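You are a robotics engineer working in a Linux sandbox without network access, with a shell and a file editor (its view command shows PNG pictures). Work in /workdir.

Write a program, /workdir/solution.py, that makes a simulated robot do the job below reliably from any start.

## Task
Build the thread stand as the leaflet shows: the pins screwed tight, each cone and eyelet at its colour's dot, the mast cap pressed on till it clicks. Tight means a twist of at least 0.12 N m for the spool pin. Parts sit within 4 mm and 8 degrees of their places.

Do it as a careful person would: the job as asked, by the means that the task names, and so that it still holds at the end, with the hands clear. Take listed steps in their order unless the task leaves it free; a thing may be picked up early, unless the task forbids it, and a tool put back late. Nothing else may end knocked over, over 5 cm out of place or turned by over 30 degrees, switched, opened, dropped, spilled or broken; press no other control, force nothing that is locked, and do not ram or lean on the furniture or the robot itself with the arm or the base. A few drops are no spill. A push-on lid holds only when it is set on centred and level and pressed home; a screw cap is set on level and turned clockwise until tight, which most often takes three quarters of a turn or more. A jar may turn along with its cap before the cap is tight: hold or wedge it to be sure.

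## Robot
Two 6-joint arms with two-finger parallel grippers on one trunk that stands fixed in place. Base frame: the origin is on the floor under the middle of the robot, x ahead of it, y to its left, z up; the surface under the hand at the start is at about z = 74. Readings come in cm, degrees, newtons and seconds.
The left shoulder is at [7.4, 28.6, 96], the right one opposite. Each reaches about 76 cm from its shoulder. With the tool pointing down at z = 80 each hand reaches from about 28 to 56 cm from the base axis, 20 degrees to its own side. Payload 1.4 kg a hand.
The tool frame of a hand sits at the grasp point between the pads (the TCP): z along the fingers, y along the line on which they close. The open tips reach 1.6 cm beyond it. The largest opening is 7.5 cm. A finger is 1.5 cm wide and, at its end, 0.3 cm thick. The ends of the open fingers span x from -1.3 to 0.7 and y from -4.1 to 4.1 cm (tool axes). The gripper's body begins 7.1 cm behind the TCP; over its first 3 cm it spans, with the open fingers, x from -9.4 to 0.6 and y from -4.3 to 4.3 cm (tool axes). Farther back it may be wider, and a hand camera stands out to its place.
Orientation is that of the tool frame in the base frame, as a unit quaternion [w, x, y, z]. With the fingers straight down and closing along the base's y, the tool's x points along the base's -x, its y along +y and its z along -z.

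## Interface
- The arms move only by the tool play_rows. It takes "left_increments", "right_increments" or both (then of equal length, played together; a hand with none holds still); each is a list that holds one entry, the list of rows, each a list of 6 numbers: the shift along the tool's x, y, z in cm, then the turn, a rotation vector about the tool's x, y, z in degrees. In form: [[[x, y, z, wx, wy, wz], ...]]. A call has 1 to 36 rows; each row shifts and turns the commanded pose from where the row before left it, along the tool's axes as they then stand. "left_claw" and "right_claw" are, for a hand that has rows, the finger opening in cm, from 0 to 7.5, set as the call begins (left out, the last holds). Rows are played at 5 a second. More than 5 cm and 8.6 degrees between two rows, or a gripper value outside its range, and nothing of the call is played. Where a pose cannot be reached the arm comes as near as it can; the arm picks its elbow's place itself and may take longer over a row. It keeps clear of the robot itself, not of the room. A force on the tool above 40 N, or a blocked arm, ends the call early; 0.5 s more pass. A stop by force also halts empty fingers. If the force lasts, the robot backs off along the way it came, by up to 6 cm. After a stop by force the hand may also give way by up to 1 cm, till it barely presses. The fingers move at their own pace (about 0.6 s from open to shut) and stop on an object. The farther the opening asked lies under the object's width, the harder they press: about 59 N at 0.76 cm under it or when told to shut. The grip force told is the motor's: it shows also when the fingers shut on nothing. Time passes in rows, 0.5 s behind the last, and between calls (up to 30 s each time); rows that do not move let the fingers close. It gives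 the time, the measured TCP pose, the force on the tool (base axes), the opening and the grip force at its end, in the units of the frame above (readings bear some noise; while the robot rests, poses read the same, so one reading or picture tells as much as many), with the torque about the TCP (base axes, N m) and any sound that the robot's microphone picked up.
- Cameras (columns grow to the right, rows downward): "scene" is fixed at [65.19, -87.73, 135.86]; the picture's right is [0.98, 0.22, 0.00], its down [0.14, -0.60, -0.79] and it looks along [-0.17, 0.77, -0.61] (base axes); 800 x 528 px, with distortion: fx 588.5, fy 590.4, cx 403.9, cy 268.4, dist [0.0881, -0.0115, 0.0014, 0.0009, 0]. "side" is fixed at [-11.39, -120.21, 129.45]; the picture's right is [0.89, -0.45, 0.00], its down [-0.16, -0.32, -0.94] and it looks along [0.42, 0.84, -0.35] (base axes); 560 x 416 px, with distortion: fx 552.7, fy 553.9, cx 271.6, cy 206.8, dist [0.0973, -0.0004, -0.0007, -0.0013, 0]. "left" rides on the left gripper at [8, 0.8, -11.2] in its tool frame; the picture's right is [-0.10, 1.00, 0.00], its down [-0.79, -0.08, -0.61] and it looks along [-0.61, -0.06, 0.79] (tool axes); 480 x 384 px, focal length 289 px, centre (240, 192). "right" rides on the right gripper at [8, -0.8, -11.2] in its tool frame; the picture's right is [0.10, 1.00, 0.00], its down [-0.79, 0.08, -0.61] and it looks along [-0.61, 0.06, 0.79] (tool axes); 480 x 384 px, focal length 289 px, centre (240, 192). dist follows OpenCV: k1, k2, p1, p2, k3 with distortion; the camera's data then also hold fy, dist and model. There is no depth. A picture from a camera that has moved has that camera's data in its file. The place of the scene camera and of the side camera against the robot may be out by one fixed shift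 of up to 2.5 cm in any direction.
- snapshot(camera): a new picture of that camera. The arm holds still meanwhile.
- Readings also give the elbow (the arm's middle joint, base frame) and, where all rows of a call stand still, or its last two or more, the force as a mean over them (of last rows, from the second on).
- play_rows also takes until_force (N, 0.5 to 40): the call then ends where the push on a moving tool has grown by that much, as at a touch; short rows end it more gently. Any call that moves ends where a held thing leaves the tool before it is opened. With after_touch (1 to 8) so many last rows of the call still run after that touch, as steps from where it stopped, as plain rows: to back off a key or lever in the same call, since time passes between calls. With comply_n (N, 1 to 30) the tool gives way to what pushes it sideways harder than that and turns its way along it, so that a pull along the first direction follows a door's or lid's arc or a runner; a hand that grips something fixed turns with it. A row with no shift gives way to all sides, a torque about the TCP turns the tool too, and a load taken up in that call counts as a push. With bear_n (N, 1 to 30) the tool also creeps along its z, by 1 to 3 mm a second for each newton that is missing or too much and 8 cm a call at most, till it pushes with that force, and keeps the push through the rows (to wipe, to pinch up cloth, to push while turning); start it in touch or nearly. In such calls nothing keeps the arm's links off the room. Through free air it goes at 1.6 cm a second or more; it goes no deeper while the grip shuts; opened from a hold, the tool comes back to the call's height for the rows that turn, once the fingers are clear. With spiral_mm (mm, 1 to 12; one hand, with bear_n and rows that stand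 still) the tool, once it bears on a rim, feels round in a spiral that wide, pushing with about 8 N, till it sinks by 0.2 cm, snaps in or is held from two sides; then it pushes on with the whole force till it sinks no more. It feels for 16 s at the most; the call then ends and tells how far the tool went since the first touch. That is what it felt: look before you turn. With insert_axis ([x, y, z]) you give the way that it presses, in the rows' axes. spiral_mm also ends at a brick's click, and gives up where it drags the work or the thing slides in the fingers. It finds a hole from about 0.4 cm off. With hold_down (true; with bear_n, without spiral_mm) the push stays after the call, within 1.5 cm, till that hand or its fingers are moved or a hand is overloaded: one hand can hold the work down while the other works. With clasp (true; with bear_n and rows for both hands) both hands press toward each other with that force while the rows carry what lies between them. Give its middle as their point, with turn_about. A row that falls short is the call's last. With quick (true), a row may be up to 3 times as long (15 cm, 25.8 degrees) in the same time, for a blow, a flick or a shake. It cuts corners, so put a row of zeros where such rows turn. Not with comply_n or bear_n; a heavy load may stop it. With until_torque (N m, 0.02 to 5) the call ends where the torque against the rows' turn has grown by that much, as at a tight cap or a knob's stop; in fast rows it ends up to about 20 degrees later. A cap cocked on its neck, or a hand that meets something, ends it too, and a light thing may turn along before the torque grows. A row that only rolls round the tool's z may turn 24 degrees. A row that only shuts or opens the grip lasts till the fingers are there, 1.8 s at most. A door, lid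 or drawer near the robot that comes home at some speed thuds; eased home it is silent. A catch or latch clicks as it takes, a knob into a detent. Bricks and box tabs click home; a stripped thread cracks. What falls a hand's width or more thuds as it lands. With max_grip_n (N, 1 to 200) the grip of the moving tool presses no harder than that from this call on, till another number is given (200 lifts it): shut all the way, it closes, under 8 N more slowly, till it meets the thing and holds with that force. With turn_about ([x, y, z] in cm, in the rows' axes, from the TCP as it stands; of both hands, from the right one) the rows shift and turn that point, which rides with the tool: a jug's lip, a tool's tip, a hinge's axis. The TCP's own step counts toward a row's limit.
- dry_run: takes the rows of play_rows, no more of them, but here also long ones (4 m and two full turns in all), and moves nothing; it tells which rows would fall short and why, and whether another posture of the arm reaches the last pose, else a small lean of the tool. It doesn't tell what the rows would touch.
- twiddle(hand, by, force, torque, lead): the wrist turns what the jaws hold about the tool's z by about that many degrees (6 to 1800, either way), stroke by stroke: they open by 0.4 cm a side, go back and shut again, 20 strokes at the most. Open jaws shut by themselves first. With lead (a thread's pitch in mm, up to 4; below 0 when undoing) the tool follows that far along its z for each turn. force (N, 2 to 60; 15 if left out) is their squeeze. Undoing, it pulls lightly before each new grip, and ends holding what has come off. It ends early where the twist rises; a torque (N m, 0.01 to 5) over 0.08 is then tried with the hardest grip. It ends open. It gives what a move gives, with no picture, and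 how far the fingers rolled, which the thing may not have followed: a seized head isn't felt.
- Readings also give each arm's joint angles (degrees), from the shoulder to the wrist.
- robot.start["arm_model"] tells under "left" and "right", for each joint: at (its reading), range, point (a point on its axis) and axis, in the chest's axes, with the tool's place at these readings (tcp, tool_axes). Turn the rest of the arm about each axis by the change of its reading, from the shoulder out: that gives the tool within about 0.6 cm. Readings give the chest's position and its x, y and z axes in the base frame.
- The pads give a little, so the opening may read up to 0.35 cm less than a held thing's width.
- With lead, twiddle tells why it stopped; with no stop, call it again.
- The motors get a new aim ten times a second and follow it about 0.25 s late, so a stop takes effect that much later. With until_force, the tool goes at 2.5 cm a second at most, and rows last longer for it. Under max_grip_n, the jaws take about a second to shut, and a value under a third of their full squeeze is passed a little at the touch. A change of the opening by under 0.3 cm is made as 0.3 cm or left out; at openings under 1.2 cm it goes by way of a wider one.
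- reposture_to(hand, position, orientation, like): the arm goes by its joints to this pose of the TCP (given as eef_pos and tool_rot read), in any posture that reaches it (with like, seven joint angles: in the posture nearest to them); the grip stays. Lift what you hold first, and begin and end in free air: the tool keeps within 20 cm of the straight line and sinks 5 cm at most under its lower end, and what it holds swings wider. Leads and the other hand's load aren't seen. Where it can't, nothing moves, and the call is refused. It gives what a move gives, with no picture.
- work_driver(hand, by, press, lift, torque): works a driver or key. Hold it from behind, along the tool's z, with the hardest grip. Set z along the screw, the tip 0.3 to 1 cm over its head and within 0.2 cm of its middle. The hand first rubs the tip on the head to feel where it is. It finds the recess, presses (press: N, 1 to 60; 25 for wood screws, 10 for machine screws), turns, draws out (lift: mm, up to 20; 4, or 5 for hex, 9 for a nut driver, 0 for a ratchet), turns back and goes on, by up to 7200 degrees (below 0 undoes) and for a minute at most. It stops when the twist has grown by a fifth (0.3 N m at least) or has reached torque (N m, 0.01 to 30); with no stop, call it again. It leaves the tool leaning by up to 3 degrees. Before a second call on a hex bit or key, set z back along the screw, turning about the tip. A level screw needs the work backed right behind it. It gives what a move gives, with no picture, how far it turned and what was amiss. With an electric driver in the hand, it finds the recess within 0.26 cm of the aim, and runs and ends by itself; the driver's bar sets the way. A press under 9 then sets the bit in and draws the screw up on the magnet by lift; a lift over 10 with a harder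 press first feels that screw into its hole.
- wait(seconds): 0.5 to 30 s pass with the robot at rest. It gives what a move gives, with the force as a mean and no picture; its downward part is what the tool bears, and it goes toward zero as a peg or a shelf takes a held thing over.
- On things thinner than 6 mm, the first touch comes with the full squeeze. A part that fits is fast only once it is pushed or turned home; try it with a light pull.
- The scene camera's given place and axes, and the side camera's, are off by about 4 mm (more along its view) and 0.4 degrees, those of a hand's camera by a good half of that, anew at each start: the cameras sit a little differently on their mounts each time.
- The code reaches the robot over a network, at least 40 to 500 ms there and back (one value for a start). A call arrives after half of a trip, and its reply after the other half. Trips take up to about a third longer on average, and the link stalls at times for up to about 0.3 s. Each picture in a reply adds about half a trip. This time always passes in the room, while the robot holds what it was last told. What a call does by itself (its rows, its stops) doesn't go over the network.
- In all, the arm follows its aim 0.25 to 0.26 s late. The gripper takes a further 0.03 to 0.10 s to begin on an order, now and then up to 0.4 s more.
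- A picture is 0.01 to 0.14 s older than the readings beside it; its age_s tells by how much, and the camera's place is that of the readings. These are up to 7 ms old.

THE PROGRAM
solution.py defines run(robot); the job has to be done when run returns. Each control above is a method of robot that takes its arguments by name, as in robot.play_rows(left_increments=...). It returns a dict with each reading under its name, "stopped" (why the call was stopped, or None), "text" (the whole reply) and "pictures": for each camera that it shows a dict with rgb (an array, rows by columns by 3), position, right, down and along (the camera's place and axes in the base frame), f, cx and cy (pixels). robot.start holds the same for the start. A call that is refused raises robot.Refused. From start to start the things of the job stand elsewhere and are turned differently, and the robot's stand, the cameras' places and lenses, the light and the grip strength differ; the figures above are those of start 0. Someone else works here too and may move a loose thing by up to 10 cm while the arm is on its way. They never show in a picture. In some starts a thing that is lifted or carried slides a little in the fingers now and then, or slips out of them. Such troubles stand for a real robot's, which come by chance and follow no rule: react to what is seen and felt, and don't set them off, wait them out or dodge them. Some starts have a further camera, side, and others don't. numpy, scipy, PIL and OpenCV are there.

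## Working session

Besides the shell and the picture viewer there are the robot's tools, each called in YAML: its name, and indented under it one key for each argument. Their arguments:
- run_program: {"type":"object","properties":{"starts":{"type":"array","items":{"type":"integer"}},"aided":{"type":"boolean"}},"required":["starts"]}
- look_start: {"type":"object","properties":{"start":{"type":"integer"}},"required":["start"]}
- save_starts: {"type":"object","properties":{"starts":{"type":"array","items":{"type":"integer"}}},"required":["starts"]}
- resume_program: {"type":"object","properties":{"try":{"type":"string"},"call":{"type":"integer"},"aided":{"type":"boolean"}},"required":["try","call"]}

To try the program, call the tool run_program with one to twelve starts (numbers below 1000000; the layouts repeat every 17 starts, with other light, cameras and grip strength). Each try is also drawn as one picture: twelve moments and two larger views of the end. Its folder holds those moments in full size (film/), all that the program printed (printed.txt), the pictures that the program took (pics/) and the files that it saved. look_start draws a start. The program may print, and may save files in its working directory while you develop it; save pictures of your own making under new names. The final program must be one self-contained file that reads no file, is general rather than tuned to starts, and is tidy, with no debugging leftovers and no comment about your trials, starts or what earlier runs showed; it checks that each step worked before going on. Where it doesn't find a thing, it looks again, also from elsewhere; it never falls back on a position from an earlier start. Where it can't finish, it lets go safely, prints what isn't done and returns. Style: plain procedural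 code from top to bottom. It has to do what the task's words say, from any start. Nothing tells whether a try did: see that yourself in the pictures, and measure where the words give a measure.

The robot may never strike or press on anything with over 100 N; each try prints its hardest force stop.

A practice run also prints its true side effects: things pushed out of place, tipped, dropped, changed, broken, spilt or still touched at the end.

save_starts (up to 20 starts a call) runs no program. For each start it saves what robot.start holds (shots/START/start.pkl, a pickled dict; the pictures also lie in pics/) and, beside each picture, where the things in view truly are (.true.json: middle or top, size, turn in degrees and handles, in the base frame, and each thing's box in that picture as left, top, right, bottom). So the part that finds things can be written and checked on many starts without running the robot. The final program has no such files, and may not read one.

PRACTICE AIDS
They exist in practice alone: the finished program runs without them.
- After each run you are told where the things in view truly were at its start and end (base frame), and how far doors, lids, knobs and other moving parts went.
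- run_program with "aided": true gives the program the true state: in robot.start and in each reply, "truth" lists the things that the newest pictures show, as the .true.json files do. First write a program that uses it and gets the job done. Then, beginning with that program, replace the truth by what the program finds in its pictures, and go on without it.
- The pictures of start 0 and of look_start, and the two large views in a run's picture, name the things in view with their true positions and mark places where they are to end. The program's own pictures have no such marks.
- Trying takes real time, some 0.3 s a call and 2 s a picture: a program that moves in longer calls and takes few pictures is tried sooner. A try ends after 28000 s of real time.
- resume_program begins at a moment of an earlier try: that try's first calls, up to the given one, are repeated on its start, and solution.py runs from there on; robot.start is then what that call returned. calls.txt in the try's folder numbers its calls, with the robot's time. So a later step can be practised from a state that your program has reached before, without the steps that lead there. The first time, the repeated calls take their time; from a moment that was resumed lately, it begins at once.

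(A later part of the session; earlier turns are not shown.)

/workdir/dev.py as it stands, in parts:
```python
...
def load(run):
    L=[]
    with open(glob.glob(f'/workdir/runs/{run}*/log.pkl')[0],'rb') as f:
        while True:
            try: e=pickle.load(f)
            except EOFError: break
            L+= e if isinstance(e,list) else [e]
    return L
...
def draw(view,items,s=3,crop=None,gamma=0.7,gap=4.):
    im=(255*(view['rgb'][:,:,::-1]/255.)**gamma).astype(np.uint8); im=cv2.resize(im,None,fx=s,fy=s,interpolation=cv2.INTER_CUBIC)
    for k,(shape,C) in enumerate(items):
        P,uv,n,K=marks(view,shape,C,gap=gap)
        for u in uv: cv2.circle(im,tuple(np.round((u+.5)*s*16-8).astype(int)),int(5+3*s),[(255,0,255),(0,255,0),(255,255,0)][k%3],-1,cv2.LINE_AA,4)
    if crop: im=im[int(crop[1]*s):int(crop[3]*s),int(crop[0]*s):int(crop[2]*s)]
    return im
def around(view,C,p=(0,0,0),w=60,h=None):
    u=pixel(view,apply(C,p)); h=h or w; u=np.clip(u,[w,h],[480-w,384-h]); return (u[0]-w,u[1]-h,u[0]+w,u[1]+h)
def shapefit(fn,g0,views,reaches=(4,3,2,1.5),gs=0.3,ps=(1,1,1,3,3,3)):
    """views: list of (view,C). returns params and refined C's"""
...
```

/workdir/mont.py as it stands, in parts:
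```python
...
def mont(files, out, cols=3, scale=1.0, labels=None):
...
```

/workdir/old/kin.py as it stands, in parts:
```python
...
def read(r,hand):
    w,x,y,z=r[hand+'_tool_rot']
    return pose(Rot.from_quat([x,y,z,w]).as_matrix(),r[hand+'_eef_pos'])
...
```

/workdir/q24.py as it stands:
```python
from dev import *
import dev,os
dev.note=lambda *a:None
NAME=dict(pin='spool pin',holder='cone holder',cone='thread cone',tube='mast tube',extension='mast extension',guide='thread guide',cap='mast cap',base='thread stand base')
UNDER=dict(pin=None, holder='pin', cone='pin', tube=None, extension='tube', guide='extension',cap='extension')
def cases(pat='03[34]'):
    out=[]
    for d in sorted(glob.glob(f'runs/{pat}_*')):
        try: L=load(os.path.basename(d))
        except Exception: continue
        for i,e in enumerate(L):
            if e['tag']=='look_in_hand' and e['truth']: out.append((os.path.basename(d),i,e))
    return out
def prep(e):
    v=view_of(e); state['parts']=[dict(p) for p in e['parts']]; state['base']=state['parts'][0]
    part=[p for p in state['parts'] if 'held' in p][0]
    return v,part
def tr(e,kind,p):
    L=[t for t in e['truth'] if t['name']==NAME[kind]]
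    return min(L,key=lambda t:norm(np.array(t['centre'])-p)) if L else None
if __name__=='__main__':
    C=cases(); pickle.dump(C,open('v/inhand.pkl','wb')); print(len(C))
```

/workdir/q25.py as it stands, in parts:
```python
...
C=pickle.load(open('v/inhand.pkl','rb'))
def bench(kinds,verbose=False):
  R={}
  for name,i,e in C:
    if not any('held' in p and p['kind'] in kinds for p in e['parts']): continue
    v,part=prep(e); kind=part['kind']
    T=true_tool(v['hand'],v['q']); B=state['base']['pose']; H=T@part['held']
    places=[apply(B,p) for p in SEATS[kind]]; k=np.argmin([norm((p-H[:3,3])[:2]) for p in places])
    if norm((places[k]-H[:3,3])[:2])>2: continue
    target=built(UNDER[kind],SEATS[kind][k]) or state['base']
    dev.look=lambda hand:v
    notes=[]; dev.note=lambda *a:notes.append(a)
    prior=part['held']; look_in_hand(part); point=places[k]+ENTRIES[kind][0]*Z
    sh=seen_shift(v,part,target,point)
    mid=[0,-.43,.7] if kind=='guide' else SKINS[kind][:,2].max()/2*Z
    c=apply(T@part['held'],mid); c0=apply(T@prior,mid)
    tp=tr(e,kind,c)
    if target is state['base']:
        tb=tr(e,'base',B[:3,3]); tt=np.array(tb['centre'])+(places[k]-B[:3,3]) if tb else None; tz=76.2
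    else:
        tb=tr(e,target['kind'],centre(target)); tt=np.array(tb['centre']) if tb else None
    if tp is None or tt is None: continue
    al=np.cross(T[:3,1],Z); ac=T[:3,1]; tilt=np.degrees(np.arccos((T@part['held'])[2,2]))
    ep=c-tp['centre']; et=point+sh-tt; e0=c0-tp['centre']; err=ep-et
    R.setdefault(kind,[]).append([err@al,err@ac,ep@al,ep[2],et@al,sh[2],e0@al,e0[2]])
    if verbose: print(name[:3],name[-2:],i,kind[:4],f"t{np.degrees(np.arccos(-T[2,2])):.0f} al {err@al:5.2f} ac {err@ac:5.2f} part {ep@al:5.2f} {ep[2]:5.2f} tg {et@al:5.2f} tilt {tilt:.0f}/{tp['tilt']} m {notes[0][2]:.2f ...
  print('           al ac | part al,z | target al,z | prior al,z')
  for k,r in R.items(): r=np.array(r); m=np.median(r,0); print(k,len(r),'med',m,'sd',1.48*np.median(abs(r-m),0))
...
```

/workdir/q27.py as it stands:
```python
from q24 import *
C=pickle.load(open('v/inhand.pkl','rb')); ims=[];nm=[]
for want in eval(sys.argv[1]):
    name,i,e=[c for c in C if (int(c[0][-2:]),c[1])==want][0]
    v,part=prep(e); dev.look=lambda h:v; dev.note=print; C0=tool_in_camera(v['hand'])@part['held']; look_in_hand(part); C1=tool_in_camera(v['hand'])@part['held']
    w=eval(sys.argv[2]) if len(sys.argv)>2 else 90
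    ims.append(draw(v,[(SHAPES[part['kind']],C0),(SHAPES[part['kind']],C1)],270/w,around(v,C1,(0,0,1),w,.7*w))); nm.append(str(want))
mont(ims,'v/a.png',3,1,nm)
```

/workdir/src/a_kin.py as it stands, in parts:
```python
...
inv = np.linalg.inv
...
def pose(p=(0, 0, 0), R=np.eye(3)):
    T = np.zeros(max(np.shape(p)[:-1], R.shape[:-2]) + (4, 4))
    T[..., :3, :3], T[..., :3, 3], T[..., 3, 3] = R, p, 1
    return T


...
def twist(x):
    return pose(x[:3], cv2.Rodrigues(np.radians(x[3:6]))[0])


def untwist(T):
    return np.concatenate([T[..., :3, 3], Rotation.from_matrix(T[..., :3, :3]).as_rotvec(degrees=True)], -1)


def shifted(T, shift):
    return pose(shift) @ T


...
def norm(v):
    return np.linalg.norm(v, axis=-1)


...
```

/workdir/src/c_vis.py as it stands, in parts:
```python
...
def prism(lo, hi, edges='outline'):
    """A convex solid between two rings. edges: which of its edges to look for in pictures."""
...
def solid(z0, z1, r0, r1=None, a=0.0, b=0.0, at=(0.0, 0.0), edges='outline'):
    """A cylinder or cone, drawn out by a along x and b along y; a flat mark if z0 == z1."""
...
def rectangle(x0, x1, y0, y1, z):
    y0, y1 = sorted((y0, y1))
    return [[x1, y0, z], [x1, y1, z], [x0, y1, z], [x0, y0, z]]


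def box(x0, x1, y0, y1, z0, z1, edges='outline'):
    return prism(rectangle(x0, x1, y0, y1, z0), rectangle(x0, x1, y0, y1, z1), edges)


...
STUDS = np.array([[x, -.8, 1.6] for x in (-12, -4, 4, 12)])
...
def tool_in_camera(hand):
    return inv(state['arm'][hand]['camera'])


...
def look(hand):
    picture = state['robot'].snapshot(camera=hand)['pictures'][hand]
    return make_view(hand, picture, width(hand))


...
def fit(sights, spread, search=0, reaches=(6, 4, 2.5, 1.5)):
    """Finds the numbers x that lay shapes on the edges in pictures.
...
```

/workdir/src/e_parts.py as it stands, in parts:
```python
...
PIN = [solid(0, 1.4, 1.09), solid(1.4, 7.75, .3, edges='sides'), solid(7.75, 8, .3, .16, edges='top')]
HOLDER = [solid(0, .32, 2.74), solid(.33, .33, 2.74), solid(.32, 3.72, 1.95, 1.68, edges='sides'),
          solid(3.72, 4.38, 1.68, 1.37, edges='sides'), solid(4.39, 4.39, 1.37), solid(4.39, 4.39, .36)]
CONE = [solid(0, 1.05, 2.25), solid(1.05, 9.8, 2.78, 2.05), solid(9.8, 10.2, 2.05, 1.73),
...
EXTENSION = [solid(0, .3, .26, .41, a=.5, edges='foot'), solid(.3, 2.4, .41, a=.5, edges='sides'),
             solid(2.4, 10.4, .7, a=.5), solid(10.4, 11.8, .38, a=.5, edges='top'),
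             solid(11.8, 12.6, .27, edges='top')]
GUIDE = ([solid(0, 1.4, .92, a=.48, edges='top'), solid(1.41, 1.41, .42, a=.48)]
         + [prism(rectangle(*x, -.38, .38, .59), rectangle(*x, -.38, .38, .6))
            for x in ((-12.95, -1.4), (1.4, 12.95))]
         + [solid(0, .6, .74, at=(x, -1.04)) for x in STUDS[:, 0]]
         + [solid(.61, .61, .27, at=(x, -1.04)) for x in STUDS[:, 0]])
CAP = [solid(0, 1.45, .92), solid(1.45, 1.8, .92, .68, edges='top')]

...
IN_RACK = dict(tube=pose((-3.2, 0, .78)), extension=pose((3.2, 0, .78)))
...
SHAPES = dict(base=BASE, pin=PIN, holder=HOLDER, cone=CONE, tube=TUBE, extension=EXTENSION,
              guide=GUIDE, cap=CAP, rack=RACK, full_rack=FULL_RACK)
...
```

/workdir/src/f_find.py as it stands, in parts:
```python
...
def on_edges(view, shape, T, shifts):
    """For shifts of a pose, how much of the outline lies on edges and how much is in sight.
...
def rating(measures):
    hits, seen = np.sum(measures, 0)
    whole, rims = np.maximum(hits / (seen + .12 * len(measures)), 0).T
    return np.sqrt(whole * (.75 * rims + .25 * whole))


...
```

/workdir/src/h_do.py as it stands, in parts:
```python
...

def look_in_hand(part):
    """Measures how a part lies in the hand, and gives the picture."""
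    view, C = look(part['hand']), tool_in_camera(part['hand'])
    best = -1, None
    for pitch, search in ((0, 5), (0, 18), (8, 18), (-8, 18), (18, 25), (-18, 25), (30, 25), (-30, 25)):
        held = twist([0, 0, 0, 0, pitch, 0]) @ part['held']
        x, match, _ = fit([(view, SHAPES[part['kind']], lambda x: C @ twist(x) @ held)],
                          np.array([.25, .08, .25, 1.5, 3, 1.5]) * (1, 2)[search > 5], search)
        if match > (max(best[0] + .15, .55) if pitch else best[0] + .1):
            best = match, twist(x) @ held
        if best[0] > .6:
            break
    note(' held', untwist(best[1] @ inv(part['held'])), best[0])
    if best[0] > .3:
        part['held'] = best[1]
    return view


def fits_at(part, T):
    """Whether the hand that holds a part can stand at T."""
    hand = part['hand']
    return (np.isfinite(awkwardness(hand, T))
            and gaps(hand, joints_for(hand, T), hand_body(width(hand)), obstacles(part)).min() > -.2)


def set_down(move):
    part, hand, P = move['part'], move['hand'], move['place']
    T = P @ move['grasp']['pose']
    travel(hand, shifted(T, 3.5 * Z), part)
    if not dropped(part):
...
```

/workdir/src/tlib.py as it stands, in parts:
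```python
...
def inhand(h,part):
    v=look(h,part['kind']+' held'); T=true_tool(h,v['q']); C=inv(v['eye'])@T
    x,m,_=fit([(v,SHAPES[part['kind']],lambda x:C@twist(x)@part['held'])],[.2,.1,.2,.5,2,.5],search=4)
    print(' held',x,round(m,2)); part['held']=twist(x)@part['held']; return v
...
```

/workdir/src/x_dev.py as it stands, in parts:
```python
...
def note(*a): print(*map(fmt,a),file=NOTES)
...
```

View /workdir/v/a.png

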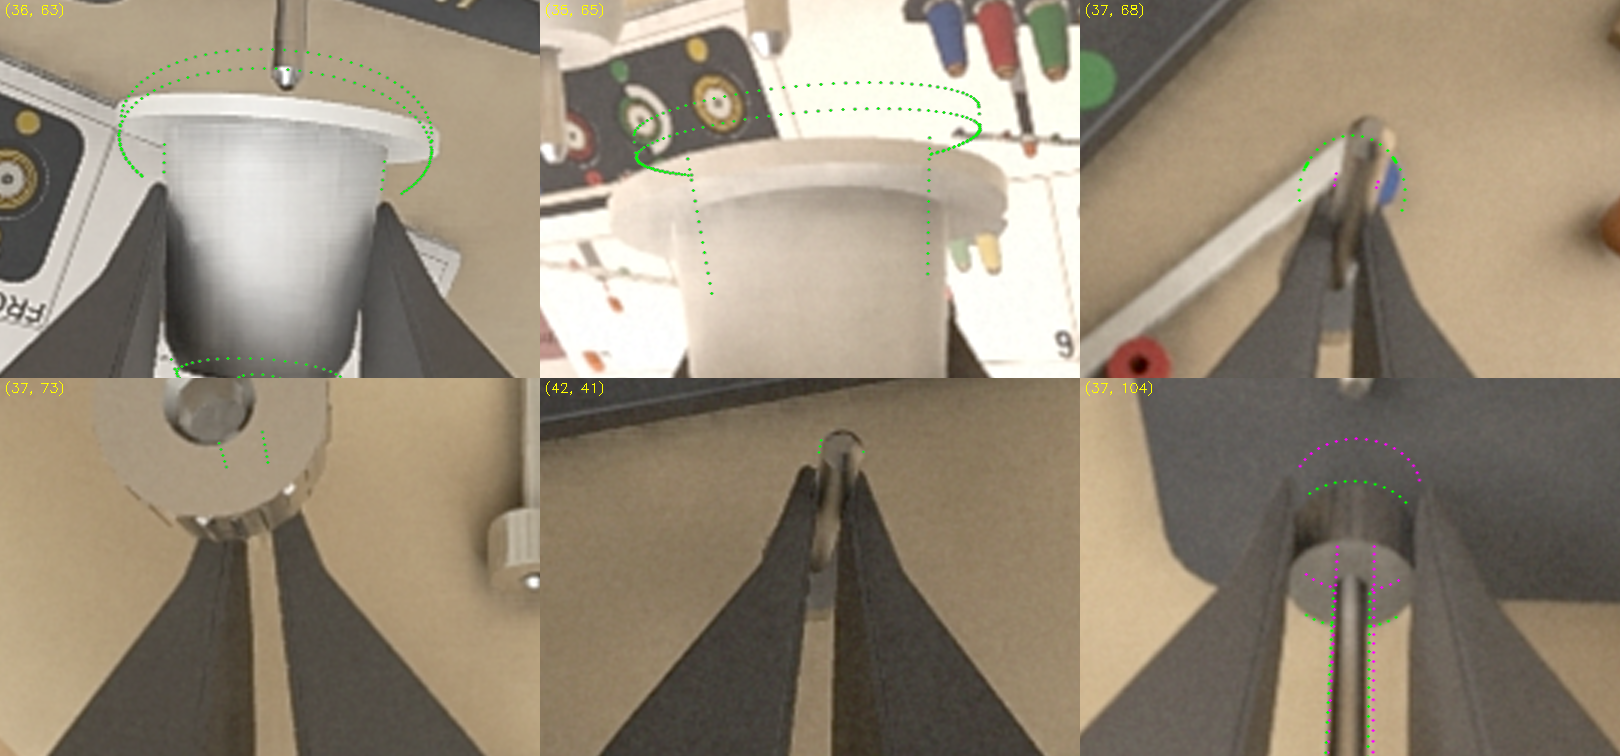

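```bash
cd /workdir && python3 - <<'E'
import re
s=open('src/h_do.py').read()
a=s.index('def look_in_hand(part):'); b=s.index('def fits_at(')
s=s[:a]+'''def look_in_hand(part):
    """Measures how a part lies in the hand, where it may have slid or pivoted. Gives the picture and the match."""
    view, C, kind = look(part['hand']), tool_in_camera(part['hand']), part['kind']
    shape, T = (EYELETS if kind == 'guide' else SHAPES[kind]), view['eye'] @ C
    axis = part['held'][:3, 2] * [1, 0, 1] / norm(part['held'][::2, 2])
    A = pose(R=np.c_[np.cross(Y, axis), Y, axis])

    def refine(held):
        x, match, _ = fit([(view, shape, lambda x: C @ A @ twist(x) @ inv(A) @ held)],
                          [.25, .08, .15, 1.5, 3, 5 if kind in IN_RACK else 1.5], 5)
        return match, A @ twist(x) @ inv(A) @ held

    match, held = refine(part['held'])
    if match < .65:
        slides = np.array([(x, 0, z) for x in np.arange(-1.6, 1.7, .1) for z in np.arange(-1.6, 1.7, .1)])
        pivoted = [twist([0, 0, 0, 0, a, 0]) @ part['held'] for a in range(-40, 41, 4)]
        scores = np.array([rating([on_edges(view, shape, T @ H, slides @ T[:3, :3].T)]) for H in pivoted])
        scores *= 1 - .05 * norm(slides) ** 2
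        others = [refine(shifted(pivoted[k], slides[scores[k].argmax()])) for k in np.argsort(-scores.max(1))[:4]]
        other = max(others, key=lambda option: option[0])
        if other[0] > max(match + .15, .6):
            match, held = other
    note(' held', untwist(held @ inv(part['held'])), match)
    if match > .3:
        part['held'] = held
    return view


'''+s[b:]
open('src/h_do.py','w').write(s)
s=open('src/e_parts.py').read()
s=s.replace("CAP = [solid(0, 1.45","EYELETS = [dict(s, edges=None) if len(s['lo']) == 4 else s for s in GUIDE]\nCAP = [solid(0, 1.45")
open('src/e_parts.py','w').write(s)
E
sed -i 's/^def bench(kinds,verbose=False):/def bench(kinds,verbose=False,jolt=0):/; s/    prior=part\[.held.\]; look_in_hand/    if jolt: part["held"]=twist(rng.uniform(-1,1,6)*[.8,0,.8,0,25,0])@part["held"]\n&/; s/^C=pickle/rng=np.random.default_rng(0)\nC=pickle/; s/bench(sys.argv\[1\].split(.,.),len(sys.argv)>2)/bench(sys.argv[1].split(","),len(sys.argv)>2 and sys.argv[2]=="1",len(sys.argv)>3)/' q25.py
sed -i "s/tilt {tilt:.0f}\/{tp\['tilt'\]}/tilt {tilt:.0f}\/{tp['tilt']} dyaw {(heading((T@part['held'])[:,0])-tp['yaw']+90)%180-90:.0f}/" q25.py
python3 q25.py guide,tube,extension 1 | cut -c1-120 | awk 'NR%2==1 || /guid|med/'; python3 q25.py holder,pin,cone;  python3 q27.py "[(36,63),(35,65),(41,101),(41,102),(37,148),(35,100)]"
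```

```text
033 35 86 tube t45 al -0.17 ac -0.12 part -0.18 -0.02 tg -0.01 tilt 1/0 dyaw -1 m 0.87 0.78 0.85
033 35 88 tube t46 al -0.23 ac -0.08 part -0.25  0.03 tg -0.02 tilt 0/1 dyaw -0 m 0.92 0.79 0.81
033 35 90 tube t47 al -0.26 ac -0.11 part -0.28  0.02 tg -0.02 tilt 0/1 dyaw -1 m 0.91 0.82 0.79
033 35 92 tube t47 al -0.24 ac -0.14 part -0.25  0.05 tg -0.01 tilt 0/1 dyaw -1 m 0.96 0.81 0.74
033 35 100 guid t35 al -0.14 ac  0.01 part -0.19  0.08 tg -0.04 tilt 2/0 dyaw -0 m 0.60 0.67 0.80
033 37 141 tube t44 al  0.06 ac  0.04 part -0.08  0.01 tg -0.14 tilt 1/3 dyaw -0 m 0.94 0.63 0.00
033 37 145 exte t45 al  0.15 ac  0.08 part -0.09  0.04 tg -0.24 tilt 1/1 dyaw -2 m 0.86 0.57 0.56
033 37 148 guid t40 al -0.08 ac  0.03 part -0.15  0.07 tg -0.07 tilt 2/0 dyaw 0 m 0.59 0.88 0.89
034 36 95 tube t25 al  0.16 ac -0.02 part -0.05 -0.10 tg -0.21 tilt 0/0 dyaw -1 m 0.90 0.74 0.69
034 36 100 exte t35 al  0.11 ac  0.10 part -0.00  0.02 tg -0.12 tilt 1/0 dyaw -10 m 0.79 0.88 0.85
034 36 102 exte t36 al  0.16 ac  0.05 part  0.09 -0.13 tg -0.07 tilt 0/1 dyaw -10 m 0.84 0.80 0.74
034 36 104 exte t37 al  0.18 ac -0.08 part  0.23 -0.05 tg  0.05 tilt 1/1 dyaw -10 m 0.81 0.73 0.80
034 36 106 exte t36 al  0.16 ac -0.08 part  0.17 -0.02 tg  0.02 tilt 0/1 dyaw -11 m 0.84 0.80 0.78
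034 36 108 exte t36 al  0.26 ac -0.07 part  0.16 -0.11 tg -0.10 tilt 1/1 dyaw -10 m 0.84 0.75 0.75
034 36 110 exte t36 al  0.14 ac -0.00 part  0.17 -0.02 tg  0.03 tilt 0/0 dyaw -11 m 0.82 0.86 0.89
034 36 112 exte t36 al  0.17 ac  0.00 part  0.11 -0.05 tg -0.06 tilt 1/1 dyaw -10 m 0.84 0.73 0.74
034 38 86 tube t45 al -0.33 ac -0.00 part -0.18  0.09 tg  0.15 tilt 2/1 dyaw -14 m 0.81 0.63 0.00
034 38 88 tube t44 al -0.10 ac  0.04 part -0.00  0.08 tg  0.10 tilt 1/5 dyaw -16 m 0.89 0.55 0.00
034 38 90 tube t47 al -0.02 ac  0.06 part  0.09  0.06 tg  0.12 tilt 1/4 dyaw -17 m 0.96 0.54 0.00
034 38 92 tube t48 al  0.01 ac  0.07 part  0.13  0.19 tg  0.12 tilt 1/5 dyaw -18 m 0.95 0.57 0.00
034 38 94 tube t50 al  0.04 ac  0.13 part  0.15  0.13 tg  0.11 tilt 1/7 dyaw -22 m 0.95 0.50 0.00
034 38 96 tube t52 al  0.12 ac  0.10 part  0.27  0.16 tg  0.15 tilt 1/6 dyaw -24 m 0.92 0.58 0.00
034 38 98 tube t53 al  0.13 ac  0.08 part  0.23  0.09 tg  0.10 tilt 0/6 dyaw -25 m 0.85 0.52 0.00
034 41 94 tube t25 al -0.06 ac  0.03 part  0.24  0.04 tg  0.30 tilt 1/1 dyaw -3 m 0.90 0.66 0.76
034 41 98 exte t47 al  0.54 ac  0.05 part  0.90 -0.22 tg  0.36 tilt 0/2 dyaw 0 m 0.99 0.75 0.56
034 41 101 guid t35 al -0.16 ac  0.02 part  0.15  0.14 tg  0.30 tilt 1/1 dyaw 0 m 0.57 0.82 0.85
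034 41 102 guid t59 al -0.32 ac -0.12 part  0.08  0.11 tg  0.41 tilt 20/24 dyaw 0 m 0.63 0.82 0.79
tube 26 med [-0.03  0.03  0.02  0.06  0.05  0.07  0.08  0.06] sd [0.16 0.08 0.28 0.07 0.09 0.04 0.28 0.06]
extension 19 med [ 0.16 -0.    0.16 -0.06  0.01 -0.01  0.15 -0.05] sd [0.05 0.09 0.08 0.06 0.11 0.01 0.08 0.08]
guide 4 med [-0.15  0.01 -0.03  0.09  0.13 -0.06 -0.27  0.13] sd [0.06 0.01 0.2  0.03 0.28 0.02 0.31 0.05]
           al ac | part al,z | target al,z | prior al,z
pin 32 med [ 0.03  0.01  0.06 -0.15  0.06 -0.06 -0.02 -0.17] sd [0.1  0.05 0.22 0.08 0.18 0.09 0.28 0.1 ]
holder 37 med [-0.25 -0.01 -0.16  0.09  0.11  0.03 -0.17  0.11] sd [0.1  0.08 0.11 0.07 0.12 0.06 0.13 0.08]
cone 20 med [-0.03  0.03  0.01  0.02  0.01  0.01 -0.02 -0.  ] sd [0.13 0.1  0.09 0.08 0.22 0.04 0.16 0.05]
 held [-0.47 -0.    0.34 -0.12 21.41  0.14] 0.9220857
 held [-0.17 -0.02 -0.02  0.25  0.96 -0.23] 0.18066771
 held [ 0.03 -0.01 -0.03 -0.19  0.42  0.14] 0.569037
 held [  0.09   0.01   0.31   0.54 -21.26   0.7 ] 0.63380283
 held [ 0.    0.02  0.01 -0.25 -1.25  0.04] 0.5876777
 held [-0.04  0.    0.12  0.14 -2.36  0.24] 0.59685624
```

View /workdir/v/a.png

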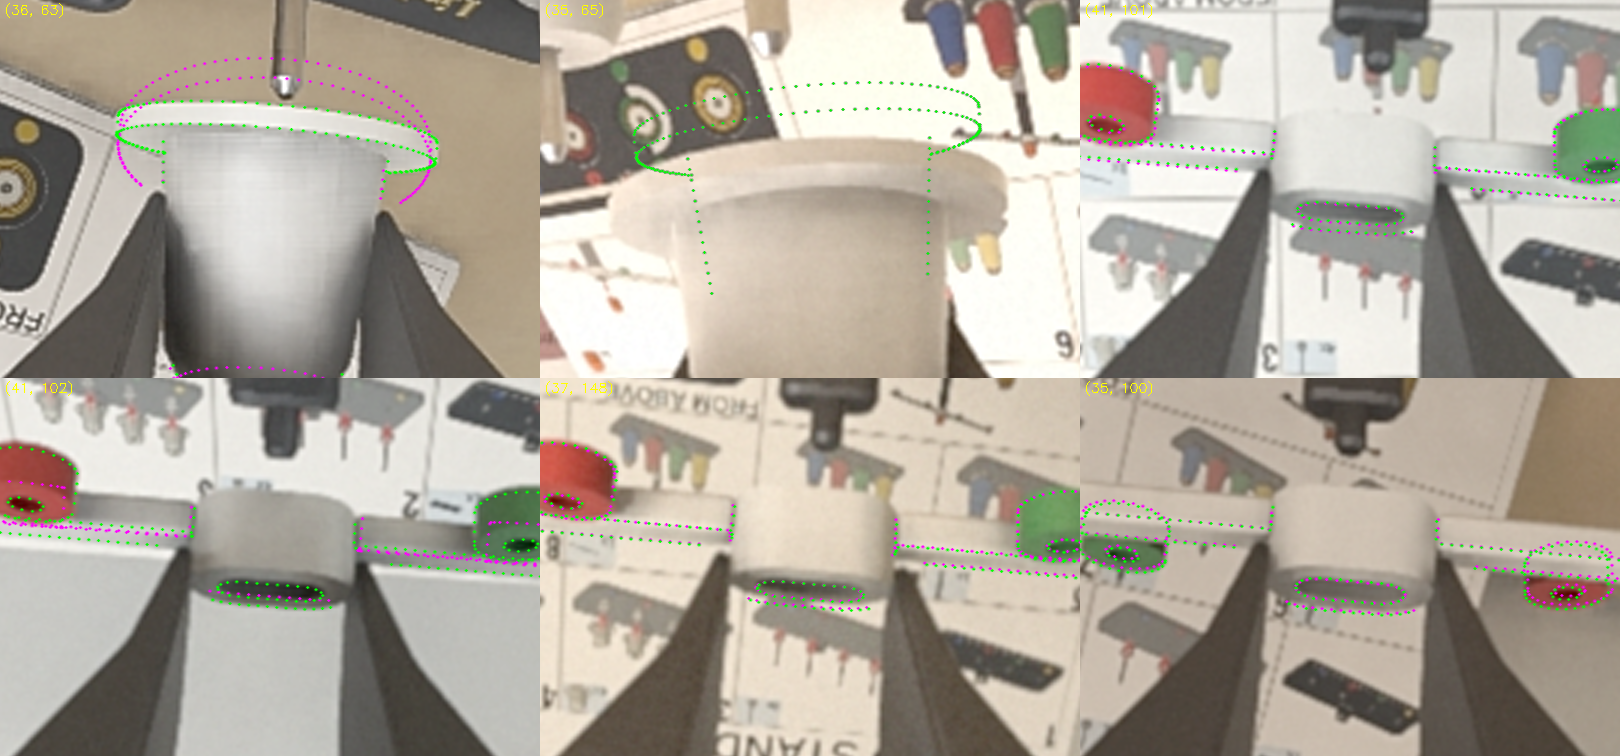

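```bash
cd /workdir && python3 - <<'E'
s=open('src/e_parts.py').read()
a=s.index("GUIDE = ("); b=s.index("CAP = [solid")
s=s[:a]+'''EYELETS = [solid(z0, z1, r, at=(x, -1.04)) for z0, z1, r in ((0, .6, .74), (.61, .61, .27)) for x in STUDS[:, 0]]
GUIDE = ([solid(0, 1.4, .92, a=.48, edges='top'), solid(1.41, 1.41, .42, a=.48)] + EYELETS
         + [prism(rectangle(*x, -.38, .38, .59), rectangle(*x, -.38, .38, .6))
            for x in ((-12.95, -1.4), (1.4, 12.95))])
HELD_GUIDE = ([solid(0, 1.35, .89, a=.48), solid(1.41, 1.41, .42, a=.48), box(-12.95, 12.95, -.38, .38, 0, .6, None)]
              + EYELETS)
'''+s[b:]
open('src/e_parts.py','w').write(s)
s=open('src/h_do.py').read()
s=s.replace("(EYELETS if kind == 'guide'","(HELD_GUIDE if kind == 'guide'").replace("3, 5 if kind in IN_RACK else 1.5], 5)","3, 1.5], 5)")
open('src/h_do.py','w').write(s)
E
python3 -c "
from q24 import *
C=cases('03[34]')+cases('029')+cases('03[012]')+cases('02[78]'); pickle.dump(C,open('v/inhand.pkl','wb')); print(len(C))"
python3 q25.py guide,cap 1 | cut -c1-120; python3 q25.py guide 1 j | cut -c1-120; cat > q28.py <<'E'
import q25,dev
from q25 import *
def scaled(shape,k): return [dict(prism(s['lo']*[k,k,1],s['hi']*[k,k,1],s['edges'])) for s in shape]
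for kind,ks in (('holder',(1,1.015,1.025,1.035)),('extension',(1,.985,.97))):
    S=SHAPES[kind]
    for k in ks:
        SHAPES[kind]=scaled(S,k); print(k); bench([kind])
E
python3 q28.py | grep -v "al ac"
```

```text
221
033 35 100 guid t35 al -0.15 ac  0.01 part -0.19  0.08 tg -0.04 tilt 2/0 dyaw -0 m 0.88 0.67 0.80
033 37 148 guid t40 al -0.09 ac  0.02 part -0.16  0.04 tg -0.07 tilt 1/0 dyaw -0 m 0.54 0.88 0.89
034 41 101 guid t35 al -0.16 ac  0.02 part  0.15  0.14 tg  0.30 tilt 0/1 dyaw 0 m 0.53 0.82 0.85
034 41 102 guid t59 al -0.43 ac -0.11 part -0.03  0.15 tg  0.41 tilt 30/24 dyaw 0 m 0.62 0.82 0.79
           al ac | part al,z | target al,z | prior al,z
guide 4 med [-0.16  0.02 -0.09  0.11  0.13 -0.06 -0.27  0.13] sd [0.05 0.01 0.12 0.05 0.28 0.02 0.31 0.05]
033 35 100 guid t35 al -0.15 ac  0.01 part -0.19  0.07 tg -0.04 tilt 3/0 dyaw -0 m 0.90 0.67 0.80
033 37 148 guid t40 al -0.57 ac  0.01 part -0.65 -0.05 tg -0.07 tilt 15/0 dyaw -0 m 0.41 0.88 0.89
034 41 101 guid t35 al -0.88 ac  0.02 part -0.57 -0.45 tg  0.30 tilt 18/1 dyaw 0 m 0.22 0.81 0.83
034 41 102 guid t59 al -0.42 ac -0.12 part -0.01  0.14 tg  0.41 tilt 30/24 dyaw 0 m 0.63 0.82 0.79
           al ac | part al,z | target al,z | prior al,z
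guide 4 med [-0.5   0.01 -0.38  0.01  0.13 -0.05 -1.01  0.17] sd [0.32 0.01 0.34 0.14 0.28 0.02 0.49 0.64]
1
holder 37 med [-0.25 -0.01 -0.16  0.09  0.11  0.03 -0.17  0.11] sd [0.1  0.08 0.11 0.07 0.12 0.06 0.13 0.08]
1.015
holder 37 med [-0.15 -0.02 -0.05  0.06  0.11  0.03 -0.17  0.11] sd [0.09 0.06 0.12 0.07 0.1  0.06 0.13 0.08]
1.025
holder 37 med [-0.09 -0.02  0.01  0.02  0.12  0.03 -0.17  0.11] sd [0.09 0.07 0.11 0.07 0.1  0.05 0.13 0.08]
1.035
holder 37 med [-0.03 -0.02  0.09 -0.01  0.12  0.02 -0.17  0.11] sd [0.09 0.07 0.12 0.1  0.1  0.05 0.13 0.08]
1
extension 19 med [ 0.16 -0.    0.16 -0.06  0.01 -0.01  0.15 -0.05] sd [0.05 0.09 0.07 0.06 0.1  0.01 0.08 0.08]
0.985
extension 19 med [ 0.1  -0.01  0.11 -0.05  0.01 -0.01  0.15 -0.05] sd [0.05 0.09 0.07 0.08 0.1  0.01 0.08 0.08]
0.97
extension 19 med [ 0.07 -0.01  0.07 -0.04  0.01 -0.01  0.15 -0.05] sd [0.05 0.09 0.08 0.07 0.1  0.01 0.08 0.08]
```

```bash
cd /workdir && cat > q27.py <<'E'
from q24 import *
C=pickle.load(open('v/inhand.pkl','rb')); ims=[];nm=[]
for want in eval(sys.argv[1]):
    name,i,e=[c for c in C if (int(c[0][-2:]),c[1])==want][0]
    v,part=prep(e); dev.look=lambda h:v; dev.note=print; look_in_hand(part); C1=tool_in_camera(v['hand'])@part['held']
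    w,h=eval(sys.argv[2]); S=HELD_GUIDE if part['kind']=='guide' else SHAPES[part['kind']]
    ims.append(draw(v,[(S,C1)],eval(sys.argv[3]),around(v,C1,(0,0,1),w,h))); nm.append(str(want))
mont(ims,'v/a.png',eval(sys.argv[4]),1,nm)
E
python3 q27.py "[(41,101),(37,148),(35,100)]" "(240,40)" 3.6 1
```

```text
 held [ 0.04 -0.01 -0.03 -0.17  0.12  0.15] 0.53487664
 held [ 0.01  0.01  0.03 -0.27 -0.48  0.07] 0.53871506
 held [-0.03  0.    0.12  0.11 -2.44  0.22] 0.8772605
```

View /workdir/v/a.png

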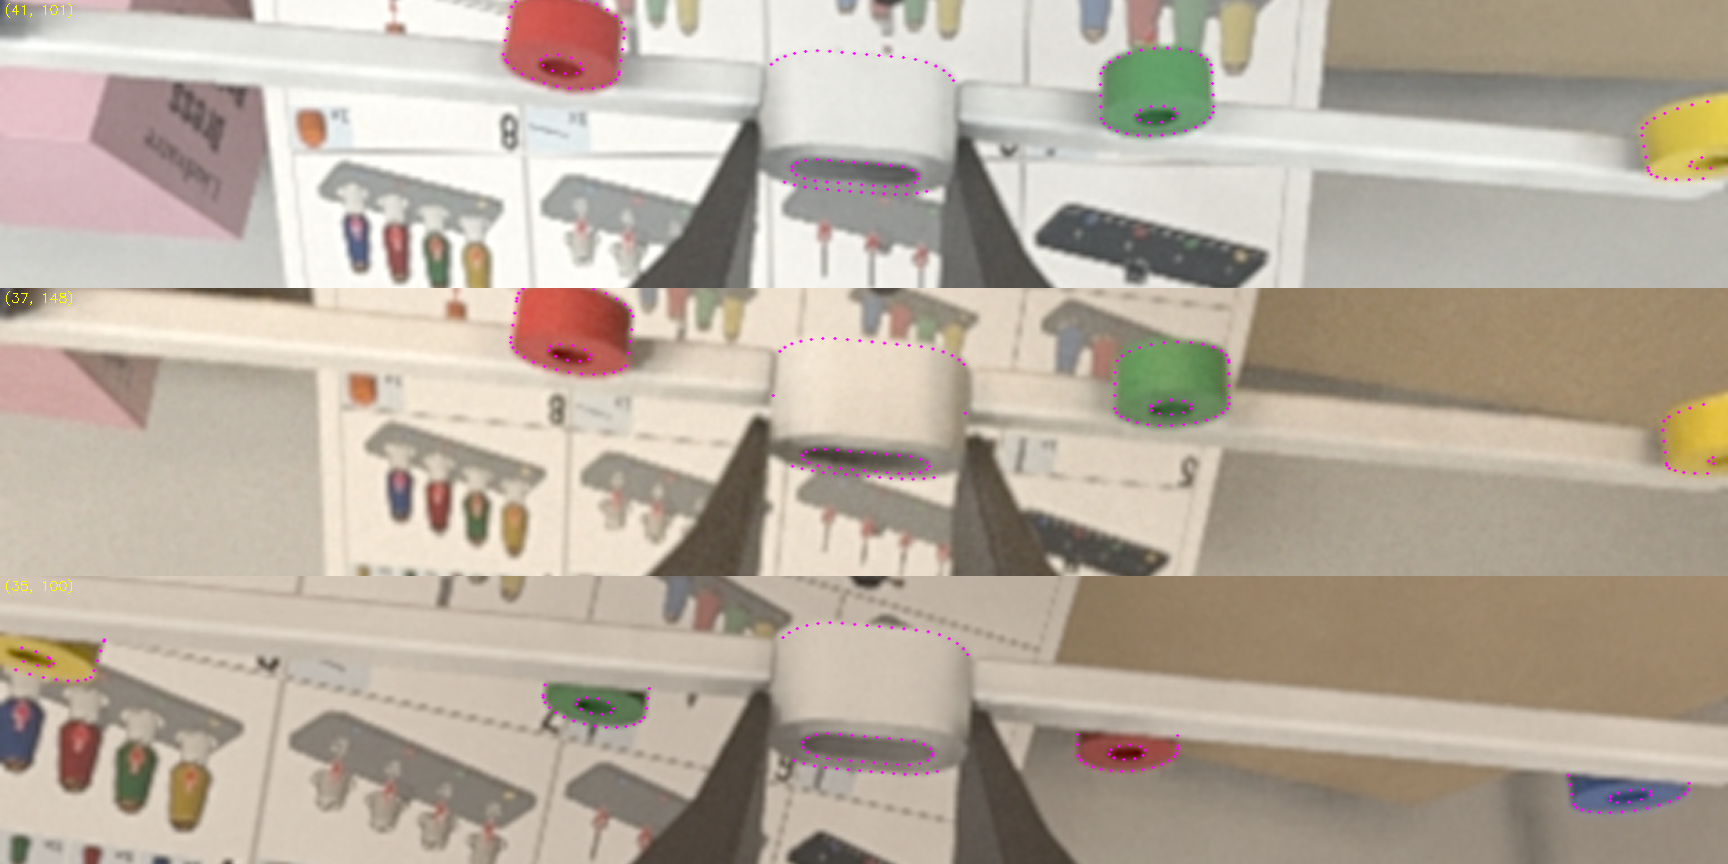

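```bash
cd /workdir && cat > q29.py <<'E'
from q24 import *
C=pickle.load(open('v/inhand.pkl','rb'))
def views(kind,n,least=.5):
    V=[];seen=set()
    for name,i,e in C:
        if not any('held' in p and p['kind']==kind for p in e['parts']): continue
        v,part=prep(e); key=(name,round(e['r']['time']/70))
        if key in seen: continue
        seen.add(key); dev.look=lambda h:v; N=[]; dev.note=lambda *a:N.append(a); look_in_hand(part)
        if N[0][2]>least: V.append((v,tool_in_camera(v['hand'])@part['held']))
    return V[::max(1,len(V)//n)]
k=sys.argv[1]
if k=='guide':
    fn=lambda g:[solid(0,g[0],g[1],a=.48),solid(1.41,1.41,g[2],a=.48),box(-12.95,12.95,-.38,.38,0,.6,None)]+[solid(z0,z1,r,at=(x,g[3])) for z0,z1,r in((g[7],g[4],g[5]),(g[4]+.01,g[4]+.01,g[6])) for x in STUDS[:,0]]
    shapefit(fn,[1.35,.89,.42,-1.04,.6,.74,.27,0],views('guide',4),reaches=(3,2,1.5),gs=.1,ps=(.2,.2,.2,2,2,2))
if k=='holder':
    fn=lambda g:[solid(0,g[0],2.8),solid(g[0]+.01,g[0]+.01,2.8),solid(g[0],3.72,g[1],g[2],edges='sides'),solid(3.72,4.38,g[2],g[3],edges='sides'),solid(4.39,4.39,g[3]),solid(4.39,4.39,.36)]
    shapefit(fn,[.32,1.99,1.7,1.4],views('holder',10),reaches=(3,2,1.5),gs=.1,ps=(.3,.3,.3,2,2,2))
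E
python3 q29.py guide; python3 q29.py holder
```

```text
g [ 1.39  0.9   0.42 -1.05  0.7   0.73  0.27  0.02] med res [0.18 0.13 0.14 0.09]
g [0.3  1.96 1.73 1.39] med res [0.16 0.22 0.14 0.11 0.09 0.26 0.17 0.12 0.13 0.12 0.16]
```

```bash
cd /workdir && python3 - <<'E'
s=open('src/e_parts.py').read()
s=s.replace("at=(x, -1.04)) for z0, z1, r in ((0, .6, .74), (.61, .61, .27))","at=(x, -1.04)) for z0, z1, r in ((0, .7, .73), (.71, .71, .27))")
s=s.replace("HELD_GUIDE = ([solid(0, 1.35, .89, a=.48)","HELD_GUIDE = ([solid(0, 1.4, .9, a=.48)")
s=s.replace("HOLDER = [solid(0, .32, 2.74), solid(.33, .33, 2.74), solid(.32, 3.72, 1.95, 1.68, edges='sides'),\n          solid(3.72, 4.38, 1.68, 1.37, edges='sides'), solid(4.39, 4.39, 1.37)","HOLDER = [solid(0, .3, 2.81), solid(.31, .31, 2.81), solid(.3, 3.72, 1.97, 1.74, edges='sides'),\n          solid(3.72, 4.38, 1.74, 1.39, edges='sides'), solid(4.39, 4.39, 1.39)")
s=s.replace("solid(2.4, 10.4, .7, a=.5)","solid(2.4, 10.4, .68, a=.49)")
open('src/e_parts.py','w').write(s)
E
python3 q25.py guide 1 | cut -c1-120; python3 q25.py holder,extension;  python3 q25.py guide 1 j | cut -c1-120; python3 q25.py holder,pin,cone,tube,extension 1 j > v/j.txt; tail -6 v/j.txt; awk '($7>.45||$7<-.45) && /tilt/' v/j.txt | cut -c1-120 | awk '{k[$4]++} END{for(i in k) print i,k[i]}'
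```

```text
033 35 100 guid t35 al -0.09 ac  0.02 part -0.17  0.02 tg -0.08 tilt 0/0 dyaw -0 m 0.91 0.66 0.92
033 37 148 guid t40 al -0.01 ac  0.03 part -0.15 -0.02 tg -0.14 tilt 0/0 dyaw 0 m 0.85 0.95 0.91
034 41 101 guid t35 al -0.05 ac  0.03 part  0.14  0.10 tg  0.20 tilt 1/1 dyaw 0 m 0.88 0.89 0.89
034 41 102 guid t59 al -0.09 ac -0.11 part  0.07  0.06 tg  0.16 tilt 23/24 dyaw 0 m 0.94 0.84 0.83
           al ac | part al,z | target al,z | prior al,z
guide 4 med [-0.07  0.02 -0.04  0.04  0.04 -0.01 -0.27  0.13] sd [0.03 0.01 0.18 0.05 0.2  0.04 0.31 0.05]
           al ac | part al,z | target al,z | prior al,z
holder 37 med [-0.08 -0.02  0.02  0.02  0.11  0.03 -0.17  0.11] sd [0.09 0.06 0.11 0.09 0.1  0.05 0.13 0.08]
extension 19 med [ 0.09 -0.01  0.1  -0.05  0.01 -0.01  0.15 -0.05] sd [0.06 0.09 0.08 0.07 0.09 0.01 0.08 0.08]
033 35 100 guid t35 al -0.07 ac  0.01 part -0.15  0.01 tg -0.08 tilt 1/0 dyaw -0 m 0.93 0.66 0.92
033 37 148 guid t40 al -0.00 ac  0.03 part -0.14 -0.02 tg -0.14 tilt 0/0 dyaw 0 m 0.85 0.95 0.91
034 41 101 guid t35 al -0.05 ac  0.03 part  0.14  0.10 tg  0.20 tilt 1/1 dyaw 0 m 0.87 0.89 0.89
034 41 102 guid t59 al -0.09 ac -0.11 part  0.07  0.06 tg  0.16 tilt 23/24 dyaw 0 m 0.93 0.84 0.83
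           al ac | part al,z | target al,z | prior al,z
guide 4 med [-0.06  0.02 -0.04  0.04  0.04 -0.01 -1.01  0.17] sd [0.03 0.02 0.16 0.06 0.2  0.04 0.49 0.64]
           al ac | part al,z | target al,z | prior al,z
pin 35 med [ 0.05  0.02  0.1  -0.13  0.06 -0.04  0.13 -0.24] sd [0.23 0.05 0.26 0.24 0.17 0.1  0.51 0.59]
holder 37 med [-0.07 -0.02  0.05  0.02  0.11  0.03 -0.25 -0.13] sd [0.08 0.07 0.11 0.08 0.1  0.05 0.64 0.73]
cone 20 med [-0.02 -0.01  0.02  0.02  0.02  0.01  0.03  0.07] sd [0.1  0.08 0.07 0.08 0.15 0.04 0.54 0.45]
tube 26 med [ 0.06  0.04  0.06  0.08  0.05  0.07 -0.25  0.25] sd [0.12 0.09 0.2  0.1  0.09 0.03 1.39 0.55]
extension 19 med [-0.05 -0.01 -0.08 -0.03  0.01 -0.01  0.14 -0.21] sd [0.13 0.09 0.14 0.08 0.09 0.01 0.7  0.35]
hold 1
tube 1
pin 3
```

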